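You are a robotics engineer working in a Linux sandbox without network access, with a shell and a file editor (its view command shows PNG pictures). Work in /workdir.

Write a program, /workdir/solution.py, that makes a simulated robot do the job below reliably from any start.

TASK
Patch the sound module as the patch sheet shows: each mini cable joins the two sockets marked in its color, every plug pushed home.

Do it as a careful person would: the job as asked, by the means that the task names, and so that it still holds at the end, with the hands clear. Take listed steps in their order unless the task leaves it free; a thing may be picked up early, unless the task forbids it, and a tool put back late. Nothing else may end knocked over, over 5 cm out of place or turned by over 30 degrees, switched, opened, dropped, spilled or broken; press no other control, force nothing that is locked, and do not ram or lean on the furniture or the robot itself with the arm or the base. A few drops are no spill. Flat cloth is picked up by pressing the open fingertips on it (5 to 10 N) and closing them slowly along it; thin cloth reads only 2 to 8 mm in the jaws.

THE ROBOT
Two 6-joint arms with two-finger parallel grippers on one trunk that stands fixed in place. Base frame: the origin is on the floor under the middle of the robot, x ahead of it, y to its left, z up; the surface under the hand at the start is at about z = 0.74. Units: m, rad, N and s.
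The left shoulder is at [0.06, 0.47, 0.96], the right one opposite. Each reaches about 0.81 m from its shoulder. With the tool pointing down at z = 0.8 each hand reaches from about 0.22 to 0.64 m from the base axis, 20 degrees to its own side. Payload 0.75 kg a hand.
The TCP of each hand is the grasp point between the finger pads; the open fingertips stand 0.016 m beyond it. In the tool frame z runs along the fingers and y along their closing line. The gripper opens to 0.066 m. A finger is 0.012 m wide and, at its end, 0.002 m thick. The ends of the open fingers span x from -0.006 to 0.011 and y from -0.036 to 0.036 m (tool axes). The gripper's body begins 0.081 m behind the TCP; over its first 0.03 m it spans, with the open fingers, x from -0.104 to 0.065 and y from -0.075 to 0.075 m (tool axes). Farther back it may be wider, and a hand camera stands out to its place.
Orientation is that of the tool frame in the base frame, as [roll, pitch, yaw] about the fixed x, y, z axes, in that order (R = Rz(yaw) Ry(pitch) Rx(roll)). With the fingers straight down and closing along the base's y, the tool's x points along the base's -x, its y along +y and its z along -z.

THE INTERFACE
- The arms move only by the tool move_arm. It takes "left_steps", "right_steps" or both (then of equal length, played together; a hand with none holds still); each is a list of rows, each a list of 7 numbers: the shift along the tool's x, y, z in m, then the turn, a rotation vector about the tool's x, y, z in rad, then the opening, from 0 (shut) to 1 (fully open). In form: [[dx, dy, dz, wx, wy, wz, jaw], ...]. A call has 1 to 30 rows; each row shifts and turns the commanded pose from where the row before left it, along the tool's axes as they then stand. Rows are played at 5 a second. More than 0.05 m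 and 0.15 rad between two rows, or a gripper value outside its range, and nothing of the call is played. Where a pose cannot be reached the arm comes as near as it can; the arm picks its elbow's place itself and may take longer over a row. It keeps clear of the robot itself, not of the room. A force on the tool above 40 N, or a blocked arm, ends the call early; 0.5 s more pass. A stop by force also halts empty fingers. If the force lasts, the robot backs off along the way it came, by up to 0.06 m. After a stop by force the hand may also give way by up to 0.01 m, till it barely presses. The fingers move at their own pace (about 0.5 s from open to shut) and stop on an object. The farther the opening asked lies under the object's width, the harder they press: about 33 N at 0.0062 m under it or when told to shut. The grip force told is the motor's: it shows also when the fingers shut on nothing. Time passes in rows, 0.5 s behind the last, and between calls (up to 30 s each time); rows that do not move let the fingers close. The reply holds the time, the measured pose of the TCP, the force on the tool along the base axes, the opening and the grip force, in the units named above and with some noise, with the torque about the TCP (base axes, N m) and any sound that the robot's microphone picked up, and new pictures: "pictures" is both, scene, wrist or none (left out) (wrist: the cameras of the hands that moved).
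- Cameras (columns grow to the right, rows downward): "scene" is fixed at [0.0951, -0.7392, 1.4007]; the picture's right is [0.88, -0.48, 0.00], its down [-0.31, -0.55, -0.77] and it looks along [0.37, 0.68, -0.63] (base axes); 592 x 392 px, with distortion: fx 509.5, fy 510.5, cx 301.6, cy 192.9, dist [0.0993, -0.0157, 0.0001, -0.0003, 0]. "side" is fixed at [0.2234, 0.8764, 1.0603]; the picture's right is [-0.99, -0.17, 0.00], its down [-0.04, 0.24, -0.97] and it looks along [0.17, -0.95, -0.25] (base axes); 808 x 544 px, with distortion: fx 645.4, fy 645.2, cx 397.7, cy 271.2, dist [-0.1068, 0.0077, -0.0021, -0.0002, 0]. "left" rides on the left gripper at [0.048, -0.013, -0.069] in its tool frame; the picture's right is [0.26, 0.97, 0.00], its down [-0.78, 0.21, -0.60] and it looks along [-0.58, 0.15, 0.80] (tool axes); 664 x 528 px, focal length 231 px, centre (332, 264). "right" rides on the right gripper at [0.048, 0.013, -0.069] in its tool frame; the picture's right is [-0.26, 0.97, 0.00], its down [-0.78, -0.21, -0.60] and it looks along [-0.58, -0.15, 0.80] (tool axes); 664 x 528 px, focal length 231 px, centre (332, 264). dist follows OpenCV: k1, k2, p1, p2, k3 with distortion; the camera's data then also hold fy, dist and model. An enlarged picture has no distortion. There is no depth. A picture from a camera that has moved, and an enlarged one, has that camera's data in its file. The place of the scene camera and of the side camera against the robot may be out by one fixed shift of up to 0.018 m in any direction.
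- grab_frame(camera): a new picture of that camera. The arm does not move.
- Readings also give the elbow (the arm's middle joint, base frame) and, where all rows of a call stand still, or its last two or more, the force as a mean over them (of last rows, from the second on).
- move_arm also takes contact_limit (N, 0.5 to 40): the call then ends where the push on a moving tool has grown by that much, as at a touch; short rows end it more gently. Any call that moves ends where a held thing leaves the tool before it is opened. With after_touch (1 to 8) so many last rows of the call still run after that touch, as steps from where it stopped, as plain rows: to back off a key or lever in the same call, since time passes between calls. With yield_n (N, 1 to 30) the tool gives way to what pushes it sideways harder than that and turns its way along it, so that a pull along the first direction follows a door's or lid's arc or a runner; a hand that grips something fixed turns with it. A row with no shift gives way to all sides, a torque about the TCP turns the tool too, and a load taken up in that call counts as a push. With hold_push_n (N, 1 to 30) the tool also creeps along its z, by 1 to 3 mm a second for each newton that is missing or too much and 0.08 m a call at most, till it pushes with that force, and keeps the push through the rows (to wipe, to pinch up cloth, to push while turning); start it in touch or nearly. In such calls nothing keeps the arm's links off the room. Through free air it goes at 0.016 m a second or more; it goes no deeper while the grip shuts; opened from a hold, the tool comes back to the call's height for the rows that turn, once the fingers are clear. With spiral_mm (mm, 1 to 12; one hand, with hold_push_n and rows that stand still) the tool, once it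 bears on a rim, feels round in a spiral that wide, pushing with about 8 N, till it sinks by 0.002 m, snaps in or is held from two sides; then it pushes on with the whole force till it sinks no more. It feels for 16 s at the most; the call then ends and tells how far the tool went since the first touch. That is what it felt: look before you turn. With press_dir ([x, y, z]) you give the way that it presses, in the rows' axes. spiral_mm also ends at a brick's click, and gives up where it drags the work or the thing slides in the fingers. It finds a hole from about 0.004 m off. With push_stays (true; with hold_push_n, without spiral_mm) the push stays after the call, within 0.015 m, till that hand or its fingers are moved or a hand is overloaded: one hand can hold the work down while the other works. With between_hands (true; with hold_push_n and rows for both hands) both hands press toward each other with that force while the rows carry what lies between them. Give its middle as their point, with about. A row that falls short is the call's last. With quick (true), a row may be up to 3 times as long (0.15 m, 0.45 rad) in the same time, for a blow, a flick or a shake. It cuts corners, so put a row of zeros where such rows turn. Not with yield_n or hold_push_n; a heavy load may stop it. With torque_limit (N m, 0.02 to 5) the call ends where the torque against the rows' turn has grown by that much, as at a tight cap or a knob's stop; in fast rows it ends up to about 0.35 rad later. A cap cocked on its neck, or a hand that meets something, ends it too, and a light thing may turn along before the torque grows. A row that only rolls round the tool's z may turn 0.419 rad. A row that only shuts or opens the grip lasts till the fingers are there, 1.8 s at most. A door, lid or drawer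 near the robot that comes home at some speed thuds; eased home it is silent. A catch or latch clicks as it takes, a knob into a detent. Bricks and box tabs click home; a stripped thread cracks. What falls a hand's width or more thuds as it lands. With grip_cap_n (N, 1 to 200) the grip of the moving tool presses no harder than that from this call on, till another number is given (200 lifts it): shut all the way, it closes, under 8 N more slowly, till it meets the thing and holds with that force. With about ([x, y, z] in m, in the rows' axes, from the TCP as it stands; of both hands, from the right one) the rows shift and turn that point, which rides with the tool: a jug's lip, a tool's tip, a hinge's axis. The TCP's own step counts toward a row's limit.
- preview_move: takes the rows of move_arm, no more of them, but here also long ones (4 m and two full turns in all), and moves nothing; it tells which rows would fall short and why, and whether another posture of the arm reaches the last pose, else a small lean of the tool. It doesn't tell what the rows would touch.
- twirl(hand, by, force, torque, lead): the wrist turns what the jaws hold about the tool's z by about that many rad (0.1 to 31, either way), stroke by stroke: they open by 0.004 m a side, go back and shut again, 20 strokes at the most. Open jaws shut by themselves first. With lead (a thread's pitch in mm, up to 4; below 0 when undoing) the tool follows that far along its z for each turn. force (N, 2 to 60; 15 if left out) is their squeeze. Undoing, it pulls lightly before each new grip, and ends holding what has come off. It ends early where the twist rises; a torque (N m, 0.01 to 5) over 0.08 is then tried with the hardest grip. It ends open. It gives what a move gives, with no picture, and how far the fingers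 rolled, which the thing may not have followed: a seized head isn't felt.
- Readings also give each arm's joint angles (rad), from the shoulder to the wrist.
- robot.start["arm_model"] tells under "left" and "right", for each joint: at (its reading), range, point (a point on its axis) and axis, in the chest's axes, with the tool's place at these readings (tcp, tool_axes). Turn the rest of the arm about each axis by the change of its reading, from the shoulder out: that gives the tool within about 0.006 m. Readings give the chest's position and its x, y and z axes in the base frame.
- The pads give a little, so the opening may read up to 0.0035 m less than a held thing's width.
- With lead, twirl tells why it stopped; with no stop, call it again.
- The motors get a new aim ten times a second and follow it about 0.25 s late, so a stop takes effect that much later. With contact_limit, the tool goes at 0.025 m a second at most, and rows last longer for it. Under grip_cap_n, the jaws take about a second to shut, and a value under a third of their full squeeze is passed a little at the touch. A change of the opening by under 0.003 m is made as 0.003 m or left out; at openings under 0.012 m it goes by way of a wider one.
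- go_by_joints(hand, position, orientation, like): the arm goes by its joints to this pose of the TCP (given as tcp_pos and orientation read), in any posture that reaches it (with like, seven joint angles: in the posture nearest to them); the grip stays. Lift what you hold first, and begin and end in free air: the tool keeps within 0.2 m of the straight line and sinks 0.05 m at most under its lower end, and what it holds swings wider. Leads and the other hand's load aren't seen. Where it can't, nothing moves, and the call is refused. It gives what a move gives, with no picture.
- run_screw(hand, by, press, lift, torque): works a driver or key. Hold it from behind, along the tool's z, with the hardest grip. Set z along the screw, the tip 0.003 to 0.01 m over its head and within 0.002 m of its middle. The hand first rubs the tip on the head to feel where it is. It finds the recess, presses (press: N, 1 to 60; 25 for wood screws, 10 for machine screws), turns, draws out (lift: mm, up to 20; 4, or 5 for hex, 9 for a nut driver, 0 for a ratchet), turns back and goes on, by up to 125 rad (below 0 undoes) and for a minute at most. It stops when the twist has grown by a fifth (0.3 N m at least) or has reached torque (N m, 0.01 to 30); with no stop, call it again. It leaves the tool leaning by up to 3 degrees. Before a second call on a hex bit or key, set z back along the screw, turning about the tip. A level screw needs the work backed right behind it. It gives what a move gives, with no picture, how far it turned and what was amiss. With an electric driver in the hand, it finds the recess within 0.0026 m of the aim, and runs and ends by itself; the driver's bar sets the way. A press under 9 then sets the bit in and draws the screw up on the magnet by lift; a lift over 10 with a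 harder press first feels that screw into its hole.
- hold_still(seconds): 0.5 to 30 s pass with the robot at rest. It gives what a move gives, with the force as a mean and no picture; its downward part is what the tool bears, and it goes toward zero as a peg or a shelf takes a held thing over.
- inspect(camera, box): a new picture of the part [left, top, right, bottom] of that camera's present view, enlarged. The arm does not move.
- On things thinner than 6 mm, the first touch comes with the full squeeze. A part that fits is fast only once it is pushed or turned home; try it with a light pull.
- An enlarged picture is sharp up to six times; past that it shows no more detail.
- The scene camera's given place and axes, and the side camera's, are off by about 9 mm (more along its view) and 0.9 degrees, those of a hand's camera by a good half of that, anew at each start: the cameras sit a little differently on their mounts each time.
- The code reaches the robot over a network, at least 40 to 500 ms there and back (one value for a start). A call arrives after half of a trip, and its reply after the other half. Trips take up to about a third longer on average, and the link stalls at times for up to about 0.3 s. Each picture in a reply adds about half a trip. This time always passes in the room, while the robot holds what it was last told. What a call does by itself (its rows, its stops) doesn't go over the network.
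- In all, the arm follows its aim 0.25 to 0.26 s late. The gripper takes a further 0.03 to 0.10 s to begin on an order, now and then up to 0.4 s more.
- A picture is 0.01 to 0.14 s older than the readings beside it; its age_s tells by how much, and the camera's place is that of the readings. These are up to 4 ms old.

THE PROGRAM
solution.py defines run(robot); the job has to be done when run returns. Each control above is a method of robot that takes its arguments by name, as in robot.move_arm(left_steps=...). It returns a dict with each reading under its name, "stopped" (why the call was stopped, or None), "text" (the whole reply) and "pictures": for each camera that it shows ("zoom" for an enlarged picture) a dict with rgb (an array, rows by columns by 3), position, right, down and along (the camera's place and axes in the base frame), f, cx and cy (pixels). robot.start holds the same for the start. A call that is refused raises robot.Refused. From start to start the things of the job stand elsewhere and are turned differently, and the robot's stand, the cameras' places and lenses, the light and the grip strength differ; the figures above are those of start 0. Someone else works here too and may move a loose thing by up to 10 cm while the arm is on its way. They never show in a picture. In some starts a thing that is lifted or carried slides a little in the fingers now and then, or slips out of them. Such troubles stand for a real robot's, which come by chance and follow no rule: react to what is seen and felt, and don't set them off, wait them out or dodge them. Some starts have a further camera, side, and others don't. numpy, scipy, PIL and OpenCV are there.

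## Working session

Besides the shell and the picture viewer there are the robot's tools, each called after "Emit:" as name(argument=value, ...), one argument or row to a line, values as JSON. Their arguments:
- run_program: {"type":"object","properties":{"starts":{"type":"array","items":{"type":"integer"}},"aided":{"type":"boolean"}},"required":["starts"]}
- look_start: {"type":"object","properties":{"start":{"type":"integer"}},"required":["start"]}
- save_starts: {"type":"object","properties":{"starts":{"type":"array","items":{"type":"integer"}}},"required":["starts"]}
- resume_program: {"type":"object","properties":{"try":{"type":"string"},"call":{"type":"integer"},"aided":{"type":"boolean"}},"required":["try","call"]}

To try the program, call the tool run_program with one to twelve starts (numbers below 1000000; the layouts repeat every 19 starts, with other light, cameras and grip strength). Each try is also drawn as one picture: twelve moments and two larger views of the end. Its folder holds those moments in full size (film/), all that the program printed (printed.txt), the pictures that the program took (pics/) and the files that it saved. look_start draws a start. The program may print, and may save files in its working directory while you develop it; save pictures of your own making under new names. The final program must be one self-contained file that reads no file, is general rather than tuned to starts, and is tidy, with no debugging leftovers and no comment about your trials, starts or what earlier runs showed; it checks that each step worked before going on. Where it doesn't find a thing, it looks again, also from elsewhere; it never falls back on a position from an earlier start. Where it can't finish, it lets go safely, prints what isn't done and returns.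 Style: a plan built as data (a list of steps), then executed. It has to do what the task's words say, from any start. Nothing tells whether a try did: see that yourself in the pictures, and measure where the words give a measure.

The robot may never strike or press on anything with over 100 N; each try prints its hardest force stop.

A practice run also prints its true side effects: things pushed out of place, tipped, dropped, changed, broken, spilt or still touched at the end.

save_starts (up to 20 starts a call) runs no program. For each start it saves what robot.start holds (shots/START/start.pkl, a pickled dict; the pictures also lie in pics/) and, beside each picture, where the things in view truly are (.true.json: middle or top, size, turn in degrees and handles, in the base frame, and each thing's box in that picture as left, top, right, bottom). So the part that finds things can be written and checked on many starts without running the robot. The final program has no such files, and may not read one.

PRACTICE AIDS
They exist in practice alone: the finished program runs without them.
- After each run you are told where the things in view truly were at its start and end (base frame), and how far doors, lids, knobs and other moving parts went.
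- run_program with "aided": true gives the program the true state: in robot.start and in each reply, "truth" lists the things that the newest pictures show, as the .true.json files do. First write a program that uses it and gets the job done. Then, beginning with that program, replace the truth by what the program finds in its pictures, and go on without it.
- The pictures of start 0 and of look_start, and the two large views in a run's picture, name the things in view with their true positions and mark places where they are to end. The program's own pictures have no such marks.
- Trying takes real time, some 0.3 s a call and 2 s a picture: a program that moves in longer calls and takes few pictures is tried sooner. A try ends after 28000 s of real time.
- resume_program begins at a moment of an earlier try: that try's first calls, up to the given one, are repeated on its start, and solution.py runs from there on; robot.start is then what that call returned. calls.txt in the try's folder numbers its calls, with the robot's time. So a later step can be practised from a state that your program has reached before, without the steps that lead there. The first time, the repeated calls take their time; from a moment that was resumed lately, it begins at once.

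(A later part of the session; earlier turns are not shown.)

View /workdir/runs/026_start0/film.png

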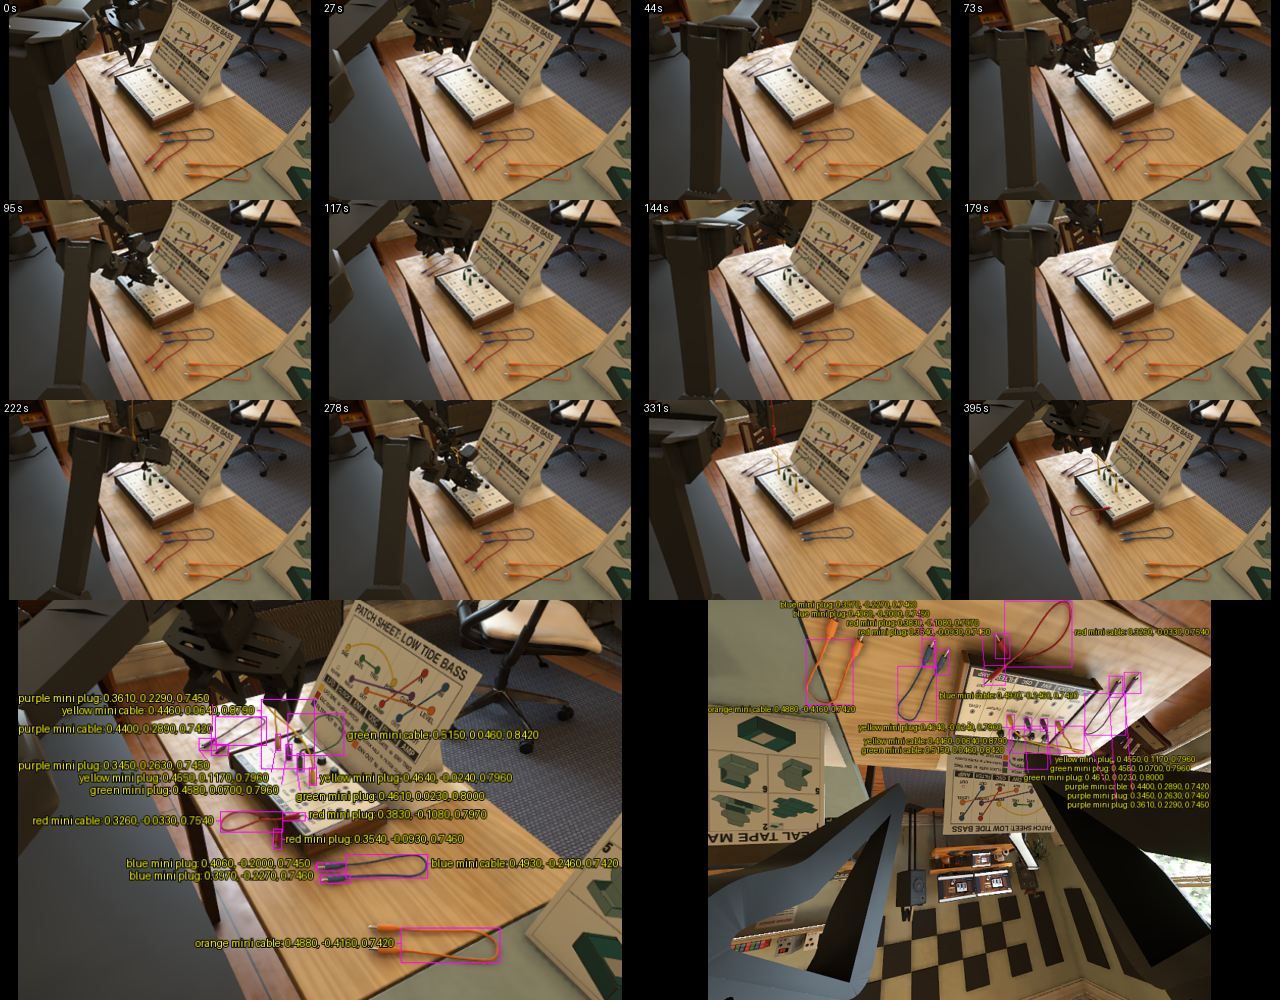

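```bash
cd /workdir && wc -l src/*.py dev/*.py
```

```text
   95 src/a_geometry.py
  119 src/b_arm.py
   82 src/c_picture.py
  177 src/d_board.py
  136 src/e_plug.py
   60 src/f_world.py
  190 src/g_rig.py
  120 src/h_survey.py
  302 src/i_hold.py
  224 src/j_socket.py
   89 src/k_job.py
    7 src/l_run.py
    7 dev/d1.py
   25 dev/d2.py
   54 dev/hook.py
   34 dev/k.py
    6 dev/r.py
   33 dev/survey0.py
 1760 total
```

```bash
cd /workdir && cat src/a_geometry.py src/b_arm.py src/c_picture.py
```

```text
import collections
import contextlib
import functools
import itertools

import cv2
import numpy as np
from scipy.spatial.transform import Rotation

HANDS = ("left", "right")
OTHER = {"left": "right", "right": "left"}
SIDE = {"left": 1, "right": -1}
X, Y, Z = np.eye(3)
DEG = np.pi / 180


class Trouble(Exception):
    """A step did not have its effect."""


# ------------------------------------------------------------------ geometry

def length(v):
    return np.linalg.norm(v, axis=-1)


def unit(v):
    return v / np.maximum(length(v), 1e-12)[..., None]


def frame(rotation=np.eye(3), position=(0, 0, 0)):
    """A 4 x 4 pose, or a stack of them."""
    stack = np.broadcast_shapes(np.shape(rotation)[:-2], np.shape(position)[:-1])
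    pose = np.zeros(stack + (4, 4))
    pose[..., :3, :3], pose[..., :3, 3], pose[..., 3, 3] = rotation, position, 1
    return pose


def shift(vector):
    return frame(position=vector)


def inverse(pose):
    return np.linalg.inv(pose)


def carry(pose, points):
    """Points given in a frame, expressed in that frame's parent."""
    return np.asarray(points) @ pose[:3, :3].T + pose[:3, 3]


def rotation(vector):
    vector = np.asarray(vector, float)
    matrices = Rotation.from_rotvec(vector.reshape(-1, 3)).as_matrix()
    return matrices.reshape(vector.shape + (3,))


def about(axis, angle):
    return rotation(np.multiply.outer(angle, axis))


def rotation_vector(pose):
    return Rotation.from_matrix(pose[..., :3, :3]).as_rotvec()


def aligning(a, b):
    """The smallest rotation that takes direction a to direction b."""
    normal = np.cross(a, b) + 1e-9 * X
    return rotation(unit(normal) * np.arctan2(length(normal), np.dot(a, b)))


def blend(a, b, parts):
    """Poses at the given parts of the straight way from pose a to pose b."""
    turn = np.multiply.outer(parts, rotation_vector(inverse(a) @ b))
    way = np.multiply.outer(parts, b[:3, 3] - a[:3, 3])
    return frame(a[:3, :3] @ rotation(turn), a[:3, 3] + way)


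def attitude(heading, pitch, roll=0.0):
    """Tool axes: fingers raised from straight down by pitch, toward heading."""
    return about(Z, heading) @ about(Y, np.pi - pitch) @ about(Z, roll)


def combinations(*choices):
    """One flat array for each list of choices, covering all their combinations."""
    return [grid.ravel() for grid in np.meshgrid(*choices, indexing="ij")]


def retracted(pose, distance):
    return pose @ shift(-distance * Z)


def level(direction):
    return unit(direction * (1, 1, 0))


# ---------------------------------------------------------------------- arms

UPPER_ARM, FOREARM, HAND = np.hypot(0.3, 0.06), 0.3, 0.2
ELBOW_OFFSET = np.arctan2(0.06, 0.3)
# Working ranges: the elbow and the wrist stay bent, away from their singularities.
JOINT_LOW = np.array([-2.6, -1.5, ELBOW_OFFSET + 0.3, -2.95, 0.25, -2.95])
JOINT_HIGH = np.array([2.6, 1.17, 2.9, 2.95, 2.1, 2.95])
# How far friction lets each joint rest behind its command, and how that grows with each metre of reach.
JOINT_PLAY = np.array([0.003, 0.010, 0.009, 0.004, 0.005, 0.004])
LOAD_PLAY = np.array([0, 0.027, 0, 0, 0, 0])
JOINT_STIFFNESS = np.array([160, 215, 440, 52, 110, 50])
SHOULDER, WRIST = np.array([0, 1, 0, 0, 0, 0]), np.array([0, 0, 0, 1, 1, 1])
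FULL_OPENING = 0.066
FINGER_END, FINGER_MIDDLE = 0.016, 0.0045
BODY_SPHERES = 10


def hand_spheres(side, opening):
    """Spheres (x, y, z, radius) that cover a hand, in its tool frame: first its body, then its fingers."""
    spheres = [(0, 0, -0.14, 0.04), (0, 0, -0.19, 0.036),
               (0.054, -0.014 * side, -0.078, 0.016), (0.036, -0.013 * side, -0.092, 0.012),
               (-0.087, 0, -0.116, 0.026), (-0.05, 0, -0.118, 0.022)]
    spheres += [(0, y, -0.103, 0.027) for y in (-0.052, -0.018, 0.018, 0.052)]
    for z, radius in ((0.012, 0.004), (0.002, 0.007), (-0.012, 0.011), (-0.032, 0.017), (-0.058, 0.023)):
        aside = opening / 2 + 0.7 * radius - 0.002
        spheres += [(FINGER_MIDDLE, sign * aside, z, radius) for sign in (-1, 1)]
    return np.array(spheres)


class Arm:
    """One arm's kinematics and its latest readings."""

    def __init__(self, name, start):
        self.name, self.side = name, SIDE[name]
        self.shoulder = np.array(start["chest position"]) + (0.06, 0.47 * self.side, 0)
        self.lead = np.zeros(6)
        self.jaw = 1.0
        self.grip = None
        self.read(start)
        self.lens = Picture(start["pictures"][name])
        self.mount = inverse(self.pose) @ self.lens.pose
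        self.home = self.solve(frame(attitude(-0.5 * self.side, 25 * DEG), (0.3, 0.24 * self.side, 1.1)))[0]

    def read(self, reply):
        turn = Rotation.from_euler("xyz", reply[self.name + "_orientation"])
        self.pose = frame(turn.as_matrix(), reply[self.name + "_tcp_pos"])
        self.joints = self.solve(self.pose)[0]
        self.opening = reply[self.name + "_opening"]
        self.force = np.array(reply[self.name + "_wrist_force"])  # DEV

    def links(self, joints):
        """The tool's pose and the elbow's place for joint angles."""
        q = np.moveaxis(joints, -1, 0)
        waist = about(Z, q[0])
        upper, fore = waist @ about(Y, q[1] + ELBOW_OFFSET), waist @ about(Y, q[1] + q[2])
        tool = fore @ about(Z, q[3]) @ about(Y, q[4]) @ about(Z, q[5])
        elbow = self.shoulder + UPPER_ARM * upper[..., 2]
        return frame(tool, elbow + FOREARM * fore[..., 2] + HAND * tool[..., 2]), elbow

    def solve(self, pose):
        """Joint angles for a tool pose, and their least margin (negative: out of reach)."""
        wrist = pose[..., :3, 3] - HAND * pose[..., :3, 2] - self.shoulder
        cosine = (length(wrist) ** 2 - UPPER_ARM ** 2 - FOREARM ** 2) / (2 * UPPER_ARM * FOREARM)
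        bend = np.arccos(np.clip(cosine, -1, 1))
        waist = np.arctan2(wrist[..., 1], wrist[..., 0])
        lean = (np.arctan2(length(wrist[..., :2]), wrist[..., 2])
                - np.arctan2(FOREARM * np.sin(bend), UPPER_ARM + FOREARM * np.cos(bend)))
        w = about(Y, -lean - bend) @ about(Z, -waist) @ pose[..., :3, :3]
        joints = np.stack([waist, lean - ELBOW_OFFSET, bend + ELBOW_OFFSET,
                           np.arctan2(w[..., 1, 2], w[..., 0, 2]),
                           np.arccos(np.clip(w[..., 2, 2], -1, 1)),
                           np.arctan2(w[..., 2, 1], -w[..., 2, 0])], -1)
        return joints, np.minimum(joints - JOINT_LOW, JOINT_HIGH - joints).min(-1)

    def spheres(self, joints, opening=None):
        """Centres and radii of spheres that cover the hand and the arm."""
        pose, elbow = self.links(joints)
        hand = hand_spheres(self.side, self.opening if opening is None else opening)
        centres = hand[:, :3] @ np.swapaxes(pose[..., :3, :3], -1, -2) + pose[..., None, :3, 3]
        wrist = pose[..., :3, 3] - HAND * pose[..., :3, 2]
        arm = [wrist + (elbow - wrist) * part for part in (0.2, 0.4, 0.6, 0.8, 1)]
        return np.concatenate([centres, np.stack(arm, -2)], -2), np.r_[hand[:, 3], [0.04] * len(arm)]

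    def play(self, joints):
        reach = UPPER_ARM * np.sin(joints[1] + ELBOW_OFFSET) + FOREARM * np.sin(joints[1] + joints[2])
        return JOINT_PLAY + LOAD_PLAY * reach

    def aims(self, track):
        """Joint commands for a track, from the present one on: each joint is led by its play."""
        aims, lead = [self.joints + self.lead], self.lead
        for before, joints in zip([self.joints, *track], track):
            lead = np.clip(lead + 10 * (joints - before), -self.play(joints), self.play(joints))
            aims.append(joints + lead)
        return np.array(aims)

    def follow(self, before, aims):
        """Tell from where a free move has ended how far each joint's command now leads it."""
        errors, play, joints = np.linspace(-0.05, 0.05, 101)[:, None], self.play(self.joints), before
        for aim in aims:
            joints = np.clip(joints, aim + errors - play, aim + errors + play)
        best = ((abs(joints - self.joints) - 0.002).clip(0) + 0.3 * abs(errors)).argmin(0)
        self.lead = aims[-1] + errors[best, 0] - self.joints

    def slopes(self, point):
        """How a point of the tool, given in its frame, moves with each joint: one row a joint."""
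        places = self.links(self.joints + 1e-6 * np.eye(7, 6))[0][:, :3] @ (*point, 1)
        return (places[:6] - places[6]) / 1e-6

    def give(self, force):
        """How far the joints give way when the tool exerts a force."""
        return self.slopes((0, 0, 0)) @ force / JOINT_STIFFNESS

    def steps(self, track):
        """Shifts and turns, in the tool's axes, from each pose of a joint track to the next."""
        poses = self.links(track)[0]
        steps = inverse(poses[:-1]) @ poses[1:]
        return np.c_[steps[:, :3, 3], rotation_vector(steps)]


# ------------------------------------------------------------------ pictures

# Colours as (log red/green, log blue/green).
COLOURS = {"green": (-0.29, -0.42), "yellow": (0.28, -1.12), "red": (1.0, -0.26),
           "purple": (0.38, 0.35), "blue": (-0.15, 0.19), "orange": (0.7, -0.9)}
BACKGROUND = [(0.04, -0.05), (0.12, -0.22), (0.26, -0.48), (0.38, -0.62), (0.47, -0.5), (0.3, -0.25), (0, -0.25)]


def sample(image, pixels):
    """The image's values at pixel positions of any array shape."""
    shape = pixels.shape[:-1]
    grid = np.clip(pixels, -1e4, 1e4).astype(np.float32).reshape(-1, shape[-1], 2)
    values = cv2.remap(image, grid[..., 0], grid[..., 1], cv2.INTER_LINEAR, borderMode=cv2.BORDER_REPLICATE)
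    return values.reshape(shape + image.shape[2:])


def blur(image, sigma):
    return cv2.GaussianBlur(image.astype(np.float32), (0, 0), sigma)


def peaks(scores, offsets):
    """For each row of scores: the offset of its peak, between samples, and the peak's height."""
    k = np.clip(scores.argmax(1), 1, len(offsets) - 2)
    before, top, after = (scores[np.arange(len(k)), k + i] for i in (-1, 0, 1))
    part = np.clip(0.5 * (before - after) / np.minimum(before - 2 * top + after, -1e-9), -1, 1)
    return offsets[k] + part * (offsets[1] - offsets[0]), top


def colour_tables():
    """For each colour, a table from chroma (50 cells a unit, 0 in the middle) to likeness, 0 to 1."""
    chroma = np.stack(np.meshgrid(*[np.arange(-100, 101) / 50] * 2), -1)[:, :, None]
    gaps = {name: length(chroma - np.outer((0.8, 1, 1.2), colour)).min(2) for name, colour in COLOURS.items()}
    background = length(chroma - BACKGROUND).min(2)
    rivals = {name: np.min([background] + [gaps[other] for other in gaps if other != name], 0) for name in gaps}
    return {name: np.clip(0.5 + 1.1 * (rivals[name] - gaps[name]) / (rivals[name] + gaps[name]), 0, 1).astype(np.float32)
            for name in gaps}


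COLOUR_TABLES = colour_tables()


class Picture:
    """A hand camera's picture, with its pinhole model and its pose in the base frame."""

    def __init__(self, data):
        self.rgb, self.focus = data["rgb"], data["f"]
        self.centre = np.array([data["cx"], data["cy"]]) - 0.5
        self.size = np.array(self.rgb.shape[1::-1])
        axes = Rotation.from_matrix(np.transpose([data["right"], data["down"], data["along"]]))
        self.pose = frame(axes.as_matrix(), data["position"])
        self.smooth = blur(self.rgb, 0.8) + 12
        self.level = 0.5 * (self.smooth.min(2) + self.smooth.mean(2))
        self.hidden = np.zeros(self.level.shape, np.uint8)

    def pixel(self, points):
        return points[..., :2] / np.maximum(points[..., 2:], 1e-4) * self.focus + self.centre

    def ray(self, pixels):
        slope = (pixels - self.centre) / self.focus
        return unit(np.concatenate([slope, np.ones_like(slope[..., :1])], -1))

    def slope(self, points, across):
        """How far points move across the picture, in given directions, per metre of their shift."""
        depth = points[:, 2:]
        return np.c_[across, -(across * points[:, :2]).sum(1, keepdims=True) / depth] * self.focus / depth

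    def shows(self, pixels, border=1):
        return ((pixels >= border) & (pixels <= self.size - 1 - border)).all(-1)

    def hide(self, corners):
        """Mark what lies behind the hull of these points as hidden."""
        cv2.fillConvexPoly(self.hidden, cv2.convexHull(self.pixel(corners).round().astype(np.int32)), 1)

    def clear(self, pixels):
        return sample(self.hidden, pixels) == 0

    def likeness(self, colour):
        """How much each pixel looks like this colour, from 0 to 1."""
        chroma = np.log(self.smooth[..., ::2] / self.smooth[..., 1:2])
        return sample(COLOUR_TABLES[colour], 100 + 50 * chroma)
```

```bash
cd /workdir && cat src/d_board.py src/e_plug.py src/f_world.py
```

```text
# ------------------------------------------- the panel, the sheet, the fingers

TABLE_Z, PANEL_Z = 0.74, 0.785
SHEET_SLOPE, SHEET_FOOT, SHEET_TOP, SHEET_SIDE = 61 * DEG, -0.204, 0.097, 0.21
# Sockets as (row, column): row 0 is at the front, column 0 on the left.
SOCKETS = [(row, column) for row in range(3) for column in range(6) if row < 2 or column > 3]


def edge(start, end, light, count):
    """Rows of (point, tangent, direction to the light side) along a straight edge."""
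    return np.c_[np.linspace(start, end, count), np.tile([*unit(np.subtract(end, start)), *light], (count, 1))]


def edge_pixels(picture, pose, edges):
    """Pixels of edge points, their normals in the picture, and pixels per metre across them."""
    points, tangents, light = edges[:, :3], edges[:, 3:6], edges[:, 6:]
    seen = picture.pixel(carry(pose, points))
    across = unit((picture.pixel(carry(pose, points + 1e-4 * tangents)) - seen)[:, ::-1] * (1, -1))
    scale = ((picture.pixel(carry(pose, points + 1e-4 * light)) - seen) * across).sum(1) * 1e4
    return seen, across * np.sign(scale)[:, None], abs(scale)


def fit_edges(picture, pose, edges, reaches, stiffness=(1e4,) * 3 + (1e2,) * 3, anchor=None):
    """Pull a rigid model's edges onto the picture's: its pose in the camera, hits and hit rate."""
    offsets = np.linspace(-1, 1, 25)
    for reach in reaches:
        seen, across, scale = edge_pixels(picture, pose, edges)
        shown = picture.shows(seen, 4) & (carry(pose, edges[:, :3])[:, 2] > 0.02) & picture.clear(seen)
        if shown.sum() < 20:
            return pose, 0, 0
        points, seen, across = edges[shown, :3], seen[shown], across[shown]
        span = np.maximum(scale[shown] * reach, 2.5)
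        line = seen[:, None] + across[:, None] * np.outer(span, offsets)[..., None]
        light, dark = (sample(picture.level, line + sign * across[:, None]) for sign in (1, -1))
        rise = (light - dark) / light.mean(1, keepdims=True)
        offset, strength = peaks(rise * (1 - 0.4 * offsets ** 2), offsets)
        found, sharp = seen + across * (offset * span)[:, None], strength > 0.08
        for narrowing in 0.7 ** np.arange(6):
            placed = carry(pose, points)
            miss = ((found - picture.pixel(placed)) * across).sum(1)
            slope = picture.slope(placed, across)
            weight = sharp / (1 + (miss / np.maximum(0.4, 0.5 * span * narrowing)) ** 2) ** 2
            pose = stepped(pose, np.c_[slope, np.cross(placed, slope)], miss, weight, stiffness, anchor)
    hits = sharp & (abs(miss) < 0.8)
    return pose, hits.sum(), hits.mean()


def stepped(pose, slopes, misses, weights, stiffness, anchor=None):
    """The pose after one least-squares step; a stiffness holds it toward the anchor."""
    drift = np.eye(4) if anchor is None else pose @ inverse(anchor)
    pull = slopes.T * weights
    step = np.linalg.solve(pull @ slopes + np.diag(stiffness),
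                           pull @ misses - stiffness * np.r_[drift[:3, 3], rotation_vector(drift)])
    return frame(rotation(step[3:]), step[:3]) @ pose


class Board:
    """A light, flat face with the sockets as dark dots, column lines, headers and a border.

    Its frame has x along the columns, y to the left and z out of the face.
    """

    def __init__(self, pitch, radius, header, back, side):
        self.pitch, self.radius = np.array(pitch), radius
        self.dots = np.array([[(r - 1) * pitch[0], (2.5 - c) * pitch[1], 0] for r, c in SOCKETS])
        turns = about(Z, np.arange(16) * np.pi / 8)
        edges = [np.c_[dot + radius * turns[..., 0], turns[..., 1], turns[..., 0]] for dot in self.dots]
        front, rear = header + 0.004, back - 0.005
        for sign in (-1, 1):
            for y in np.arange(-2, 3) * pitch[1] + sign * 0.0004:
                edges.append(edge((front, y, 0), (rear, y, 0), sign * Y, 10))
            edges.append(edge((front, sign * side, 0), (rear, sign * side, 0), -sign * Y, 20))
        for y in (np.arange(6) - 2.5) * pitch[1]:
            edges.append(edge((header, y - 0.4 * pitch[1], 0), (header, y + 0.4 * pitch[1], 0), X, 8))
        self.edges = np.vstack(edges + [edge((back, -0.95 * side, 0), (back, 0.95 * side, 0), -X, 30)])

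    def dot(self, socket):
        return self.dots[SOCKETS.index(socket)]

    def fit(self, picture, pose):
        return fit_edges(picture, pose, self.edges, (0.003, 0.002, 0.001, 0.001))

    def dark_dots(self, picture, guess, spread):
        """Places in the guessed plane where the picture shows dots of the right size."""
        cell = self.radius / 6
        half = self.pitch * (1.6, 3.1) + spread
        x, y = np.meshgrid(*(np.arange(-h, h, cell / 2) for h in half), indexing="ij")
        pixels = picture.pixel(carry(guess, np.stack([x, y, 0 * x], -1)))
        flat = np.where(picture.shows(pixels), np.log(sample(picture.level, pixels)), 0)
        flat = blur(cv2.resize(flat, None, fx=0.5, fy=0.5, interpolation=cv2.INTER_AREA), 0.8)
        cells = np.stack(np.indices(flat.shape)[::-1], -1)
        contrast = np.sort([sample(flat, cells + 8.5 * way) - sample(flat, cells + 4 * way)
                            for way in about(Z, np.arange(12) * np.pi / 6)[:, :2, 0]], 0).clip(None, 0.6)
        score = contrast[1] - 0.3 * (contrast[10] - contrast[1]) + 0.1 * contrast.mean(0).clip(0)
        tops = np.argwhere((score == cv2.dilate(score, np.ones((11, 11)))) & (score > 0.04))
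        return (tops[np.argsort(-score[tuple(tops.T)])[:40]] + 0.25) * cell - half

    @staticmethod
    def pose_from_dots(picture, guess, dots, pixels):
        pose, dots, across = guess, np.repeat(dots, 2, 0), np.tile(np.eye(2), (len(dots), 1))
        for narrowing in 0.6 ** np.arange(8):
            placed = carry(pose, dots)
            metres = placed[:, 2] / picture.focus
            miss = ((np.repeat(pixels, 2, 0) - picture.pixel(placed)) * across).sum(1) * metres
            slope = picture.slope(placed, across) * metres[:, None]
            weight = 1 / (1 + (miss / (0.03 * narrowing + 0.001)) ** 2)
            pose = stepped(pose, np.c_[slope, np.cross(placed, slope)], miss, weight, (1e-3,) * 3 + (1e-4,) * 3, guess)
        return pose

    def find(self, picture, guess, spread):
        """The board's pose in the camera's frame, within spread of the guess, or None."""
        places = self.dark_dots(picture, guess, spread)
        seen, model = places @ (1, 1j), self.dots[:, :2] @ (1, 1j)
        matches = set()
        for a, b in itertools.permutations(seen, 2):
            twist = (b - a) / (1j * self.pitch[1])
            if abs(abs(twist) - 1) > 0.25 or abs(np.angle(twist)) > 0.45:
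                continue
            for dot in model[abs(model - a) < 1.3 * spread]:
                gaps = abs((a + twist * (model - dot))[:, None] - seen)
                near = gaps.min(1) < 0.005 + 0.05 * abs(model - dot)
                if near.sum() >= 3:
                    matches.add(tuple(np.where(near, gaps.argmin(1), -1)))
        steps = [step for step in (seen[:5, None] - model).ravel() if abs(step) < min(spread, 0.045)]
        fits = [self.fit(picture, guess @ shift((step.real, step.imag, 0))) for step in [0j] + steps[:5]]
        for match in map(np.array, sorted(matches, key=lambda m: m.count(-1))[:4]):
            pixels = picture.pixel(carry(guess, np.c_[places, 0 * seen.real][match[match >= 0]]))
            fits.append(self.fit(picture, self.pose_from_dots(picture, guess, self.dots[match >= 0], pixels)))

        def merit(fit):
            return fit[1] * fit[2]

        best = max(fits, key=merit)
        # The pattern repeats: where the guess is loose, the neighbouring readings must fit worse.
        for _ in range(3 if spread > 0.02 else 0):
            rival = max((self.fit(picture, best[0] @ shift([*step, 0]))
                         for step in [(0, 1), (0, -1), (1, 0), (-1, 0)] * self.pitch), key=merit)
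            if merit(rival) <= merit(best):
                break
            best = rival
        self.last = best  # DEV
        return best[0] if best[1] >= (70 if spread > 0.02 else 30) and best[2] >= 0.42 else None


PANEL = Board((0.046, 0.048), 0.0061, header=-0.0761, back=0.073, side=0.1485)
SHEET = Board((0.0472, 0.0622), 0.0085, header=-0.0747, back=0.064, side=0.188)


def finger_edges(opening, sign):
    """The outline of one finger's end as the hand's camera sees it, in the tool frame."""
    edges = np.vstack([edge((0.0008, 0, 0.016), (0.0075, 0, 0.016), Z, 6),
                       edge((-0.0013, 0, 0.014), (-0.0071, 0, -0.019), -X, 14),
                       edge((0.0117, -0.0012, 0.010), (0.0155, 0.0042, -0.006), X + Y, 10)])
    edges[:, 1] += opening / 2
    return edges * np.tile((1, sign, 1), 3)


def finger_corners(opening, sign):
    """Points whose hull is what one finger hides from the hand's camera."""
    corners = np.array([(-0.001, 0, 0.0165), (0.009, 0, 0.0165), (-0.013, 0, -0.052),
                        (0.023, 0.015, -0.038), (0, 0.04, -0.05)])
    return (corners + opening / 2 * Y) * (1, sign, 1)


def find_mount(picture, mount, opening):
    """The camera's true pose in the tool frame, from where it sees the open fingertips; or None."""
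    edges = np.vstack([finger_edges(opening, sign) for sign in (-1, 1)])
    tool = inverse(mount)
    across = 3 * edge_pixels(picture, tool, edges)[1]
    shifts = np.transpose(combinations(*[np.linspace(-0.012, 0.012, 19)] * 3))
    pixels = picture.pixel(carry(tool, edges[:, :3]) + shifts[:, None])
    contrast = np.log(sample(picture.level, pixels + across) / sample(picture.level, pixels - across))
    best = shift(shifts[contrast.clip(-0.5, 0.7).sum(1).argmax()]) @ tool
    pose, _, rate = fit_edges(picture, best, edges, (0.002, 0.001, 0.001), (1e4,) * 3 + (5e3,) * 3, tool)
    return inverse(pose) if rate > 0.7 else None


# --------------------------------------------------------------------- plugs
# A plug's frame has its origin at the pin's tip and its z along the pin, away from the cable.

PIN, BARREL_END, PLUG_END = 0.014, 0.040, 0.050
PIN_RADIUS, BARREL_RADIUS = 0.00175, 0.0055
PLUG_MIDDLE = 0.027


def plug_frame(point, axis, back=0.0):
    """The frame of a plug whose axis passes through point, so far back from its tip."""
    return frame(aligning(Z, axis), point + back * axis)


def on_axis(plug, back):
    return plug[:3, 3] - np.multiply.outer(back, plug[:3, 2])


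def plug_radius(back):
    return np.interp(back, (0, 0.0025, PIN, PIN + 1e-6, BARREL_END, BARREL_END + 1e-6, PLUG_END, PLUG_END + 1e-6),
                     (0.001, PIN_RADIUS, PIN_RADIUS, BARREL_RADIUS, BARREL_RADIUS, 0.0045, 0.0028, PIN_RADIUS))


SIDE_BACKS = np.r_[np.linspace(0.0152, 0.0388, 12), np.linspace(0.0415, 0.0488, 4), np.linspace(0.0035, 0.011, 4)]
RIM_ANGLES = np.array([-60, -50, -40, -30, 30, 40, 50, 60]) * DEG
ON_PIN = np.r_[np.tile(SIDE_BACKS < PIN, 2), np.zeros(len(RIM_ANGLES), bool)]
ON_RIM = np.arange(len(ON_PIN)) >= 2 * len(SIDE_BACKS)


def plug_outline(plug, inner=False):
    """Points of a plug's silhouette, seen from the origin, and their outward directions.

    They lie on both sides and on the front rim; inner asks for the rim's near arc, which
    lies inside the silhouette when the front face shows.
    """
    tip, axis = plug[:3, 3], plug[:3, 2]
    side = unit(np.cross(axis, tip))
    near = np.cross(axis, side)
    radius = plug_radius(SIDE_BACKS)[:, None]
    lean = radius / abs(tip @ near)
    points = [on_axis(plug, SIDE_BACKS) + radius * (sign * side * np.sqrt(1 - lean.clip(0, 1) ** 2) + lean * near)
              for sign in (-1, 1)]
    rim = on_axis(plug, PIN)
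    bulge = near if inner or rim @ axis > 0 else -near
    points.append(rim + BARREL_RADIUS * (np.outer(np.sin(RIM_ANGLES), side) + np.outer(np.cos(RIM_ANGLES), bulge)))
    return np.vstack(points), np.repeat([-side, side, axis], [len(part) for part in points], 0)


def nudged(plug, step):
    """The plug shifted by step[:3] and turned about its middle by step[3:]."""
    return plug_frame(on_axis(plug, PLUG_MIDDLE) + step[:3], unit(plug[:3, 2] + plug[:3, :2] @ step[3:]), PLUG_MIDDLE)


def fit_plug(picture, likeness, plug, plane, slack):
    """Fit a plug's silhouette to the picture: its frame in the camera and the share that matches.

    The plug is expected in the plane z = 0 of the given frame, within slack (metres, radians).
    """
    offsets, steps = np.linspace(-1, 1, 33), np.diag([1e-5] * 3 + [1e-3] * 2)
    for reach in (0.005, 0.003, 0.0015, 0.001, 0.0008):
        points, ways = plug_outline(plug)
        if not points[:, 2].min() > 0.03:
            return plug, 0
        seen, scale = picture.pixel(points), picture.focus / points[:, 2].mean()
        outward = unit(picture.pixel(points + 1e-4 * ways) - seen)[:, None]
        span, step = max(reach * scale, 2.5), max(reach * scale / 16, 0.7)
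        lines = np.array([picture.pixel(plug_outline(plug, True)[0]), seen])[:, :, None] + outward * span * offsets[:, None]
        inner, outer = (sample(picture.smooth, lines + sign * step * outward) for sign in (-1, 1))
        contrast = np.sqrt(length(inner - outer) / length(inner).mean(2, keepdims=True)).mean(0)
        inner, outer = (sample(likeness, line + sign * (step + 1.8) * outward) for line, sign in zip(lines, (-1, 1)))
        gate = np.where(ON_PIN[:, None], 0.5 * (reach < 0.002), np.clip(inner - 0.7 * outer, 0, 0.7) / 0.7)
        offset, strength = peaks(contrast * gate * (1 - 0.3 * offsets ** 2), offsets)
        shown = picture.shows(seen, 3) & picture.clear(seen)
        found, sharp = seen + outward[:, 0] * (offset * span)[:, None], shown & (strength > 0.08)
        noise = 0.25 + 0.00004 * scale

        def misses(plug):
            across = ((picture.pixel(plug_outline(plug)[0]) - found) * outward[:, 0]).sum(1)
            height = (on_axis(plug, PLUG_MIDDLE) - plane[:3, 3]) @ plane[:3, 2]
            return np.r_[across / noise, height / slack[0], plug[:3, 2] @ plane[:3, 2] / slack[1]]

        for narrowing in (1, 0.5, 0.25, 0.15):
            miss = misses(plug)
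            slopes = np.transpose([(misses(nudged(plug, step)) - miss) / step.max() for step in steps])
            width = max(1.5, 0.6 * span * narrowing / noise)
            weight = np.r_[sharp * np.where(ON_PIN, 0.15, 0.3) / (1 + (miss[:-2] / width) ** 2) ** 2, 1, 1]
            pull = slopes.T * weight * (1 if reach < 0.002 else np.r_[np.full(len(sharp), width ** -2), 1, 1])
            plug = nudged(plug, -np.linalg.solve(pull @ slopes + np.diag([1e4] * 3 + [10] * 2), pull @ miss))
    hits = sharp & (abs(misses(plug)[:-2]) < 3)
    fit_plug.last = found, hits, shown  # DEV
    if (hits & ON_RIM).sum() < 3 or (hits & ~ON_PIN).sum() < 14:
        return plug, 0
    return plug, hits[~ON_PIN].sum() / shown[~ON_PIN].sum()


@functools.cache
def plug_template(angle, cell):
    """Weights that reward a plug's colour on its body and punish it around; centred on its middle."""
    half = int(0.034 / cell) + 1
    x, y = (np.indices((6 * half + 3,) * 2) - (3 * half + 1)) * cell / 3
    back = PLUG_MIDDLE - x * np.cos(angle) - y * np.sin(angle)
    aside = abs(y * np.cos(angle) - x * np.sin(angle))
    body = (back > PIN) & (back < 0.058) & (aside < plug_radius(back))
    around = (back > 0.005) & (back < 0.058) & (aside < 0.0095) & ((back < PIN - 0.001) | (aside > plug_radius(back) + 0.001))
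    weights = (body / body.sum() - around / around.sum()).astype(np.float32)
    return 9 * cv2.resize(weights, (2 * half + 1,) * 2, interpolation=cv2.INTER_AREA)


def spot_plugs(picture, likeness, plane, spread, swing, scales):
    """Rough frames of plug-shaped patches in a plane, the likeliest first.

    They lie within spread of the plane's origin and point within swing of its x.
    """
    cell = 0.0014
    axis = np.arange(-spread - 0.035, spread + 0.035, cell)
    x, y = np.meshgrid(axis, axis, indexing="ij")
    points = carry(plane, np.stack([x, y, 0 * x], -1))
    pixels = picture.pixel(points)
    soft = blur(likeness, max(0.3, 0.4 * cell * picture.focus / length(plane[:3, 3])))
    flat = sample(soft, pixels) * picture.shows(pixels) * (np.hypot(x, y) < spread + 0.035)
    rows, columns = np.nonzero(blur(flat, 2) > 0.55)
    if not len(rows):
        return []
    window = np.s_[max(0, rows.min() - 25):rows.max() + 25, max(0, columns.min() - 25):columns.max() + 25]
    flat, points = flat[window], points[window]
    angles = np.arange(-swing, swing + 0.01, 12 * DEG)
    kinds = list(itertools.product(angles, scales))
    scores = np.array([cv2.filter2D(flat, -1, plug_template(angle, cell / scale)) for angle, scale in kinds])
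    best = scores.max(0)
    tops = np.argwhere((best == cv2.dilate(best, np.ones((13, 13)))) & (best > 0.33))
    plugs = []
    for i, j in tops[np.argsort(-best[tuple(tops.T)])[:4]]:
        angle, scale = kinds[scores[:, i, j].argmax()]
        plugs.append(plug_frame(points[i, j] / scale, plane[:3, :3] @ about(Z, angle)[:, 0], PLUG_MIDDLE))
    return plugs



# ------------------------------------------------------------------ obstacles

class World:
    """What is known of the room: boxes for the arms to keep clear of."""

    def __init__(self):
        self.panel = self.sheet = None
        self.wiring = {}  # for each colour, the two sockets that it is to join
        self.entered = {}  # for each socket that has a pin in it, the plug's colour
        self.seated = set()  # the sockets whose plugs are pushed home

    def place_panel(self, sightings):
        turn = np.mean([rotation_vector(panel)[2] for panel in sightings])
        self.panel = frame(about(Z, turn), [*np.mean(sightings, 0)[:2, 3], PANEL_Z])

    def socket(self, socket):
        return carry(self.panel, PANEL.dot(socket))

    def plug_box(self, socket):
        return frame(self.panel[:3, :3], self.socket(socket) + 0.024 * Z), (0.005, 0.005, 0.024)

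    def boxes(self, but=None):
        """Poses and half sizes: the table, the robot's deck and bases, the module, its plugs and the sheet."""
        boxes = [(shift((0.7, 0, TABLE_Z - 0.1)), (0.6, 1.5, 0.1)), (shift((0, 0, 0.735)), (0.17, 0.65, 0.1))]
        boxes += [(shift((0.06, 0.47 * side, 0.92)), (0.08, 0.08, 0.09)) for side in (-1, 1)]
        if self.panel is not None:
            boxes += [(self.panel @ shift((-0.009, 0, -0.025)), (0.092, 0.166, 0.025)),
                      (self.panel @ shift((0.052, 0.048, 0.009)), (0.011, 0.083, 0.009))]
            boxes += [self.plug_box(socket) for socket in self.entered if socket != but]
        if self.sheet is not None:
            half = (SHEET_TOP - SHEET_FOOT) / 2
            boxes.append((self.sheet @ shift((SHEET_FOOT + half, 0, -0.1)), (half + 0.01, SHEET_SIDE + 0.015, 0.11)))
        return boxes

    def gaps(self, arm, joints, opening=None, boxes=None):
        """For each posture, the arm's gap to each box (last axis); negative where they overlap."""
        centres, radii = arm.spheres(joints, opening)
        gaps = []
        for pose, half in boxes or self.boxes():
            beyond = abs((centres - pose[:3, 3]) @ pose[:3, :3]) - half
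            gaps.append((length(beyond.clip(0)) + beyond.max(-1).clip(None, 0) - radii).min(-1))
        return np.stack(gaps, -1)


def crowding(gaps, room):
    """A cost that grows as gaps fall below room, and steeply where things overlap."""
    return (1 - gaps / room).clip(0) ** 2 + 300 * (-0.003 - gaps).clip(0)


def gap_between(arms, postures):
    """The least gap between the two arms, for each pair of postures."""
    (a, a_radii), (b, b_radii) = (arm.spheres(joints) for arm, joints in zip(arms, postures))
    return (length(a[..., :, None, :] - b[..., None, :, :]) - a_radii[:, None] - b_radii).min((-1, -2))


def shortfall(gaps, wanted):
    """How far gaps along a way fall below what is wanted, or below what its two ends have."""
    return max(0, (np.minimum(wanted, np.minimum(gaps[0], gaps[-1])) - gaps).max())
```

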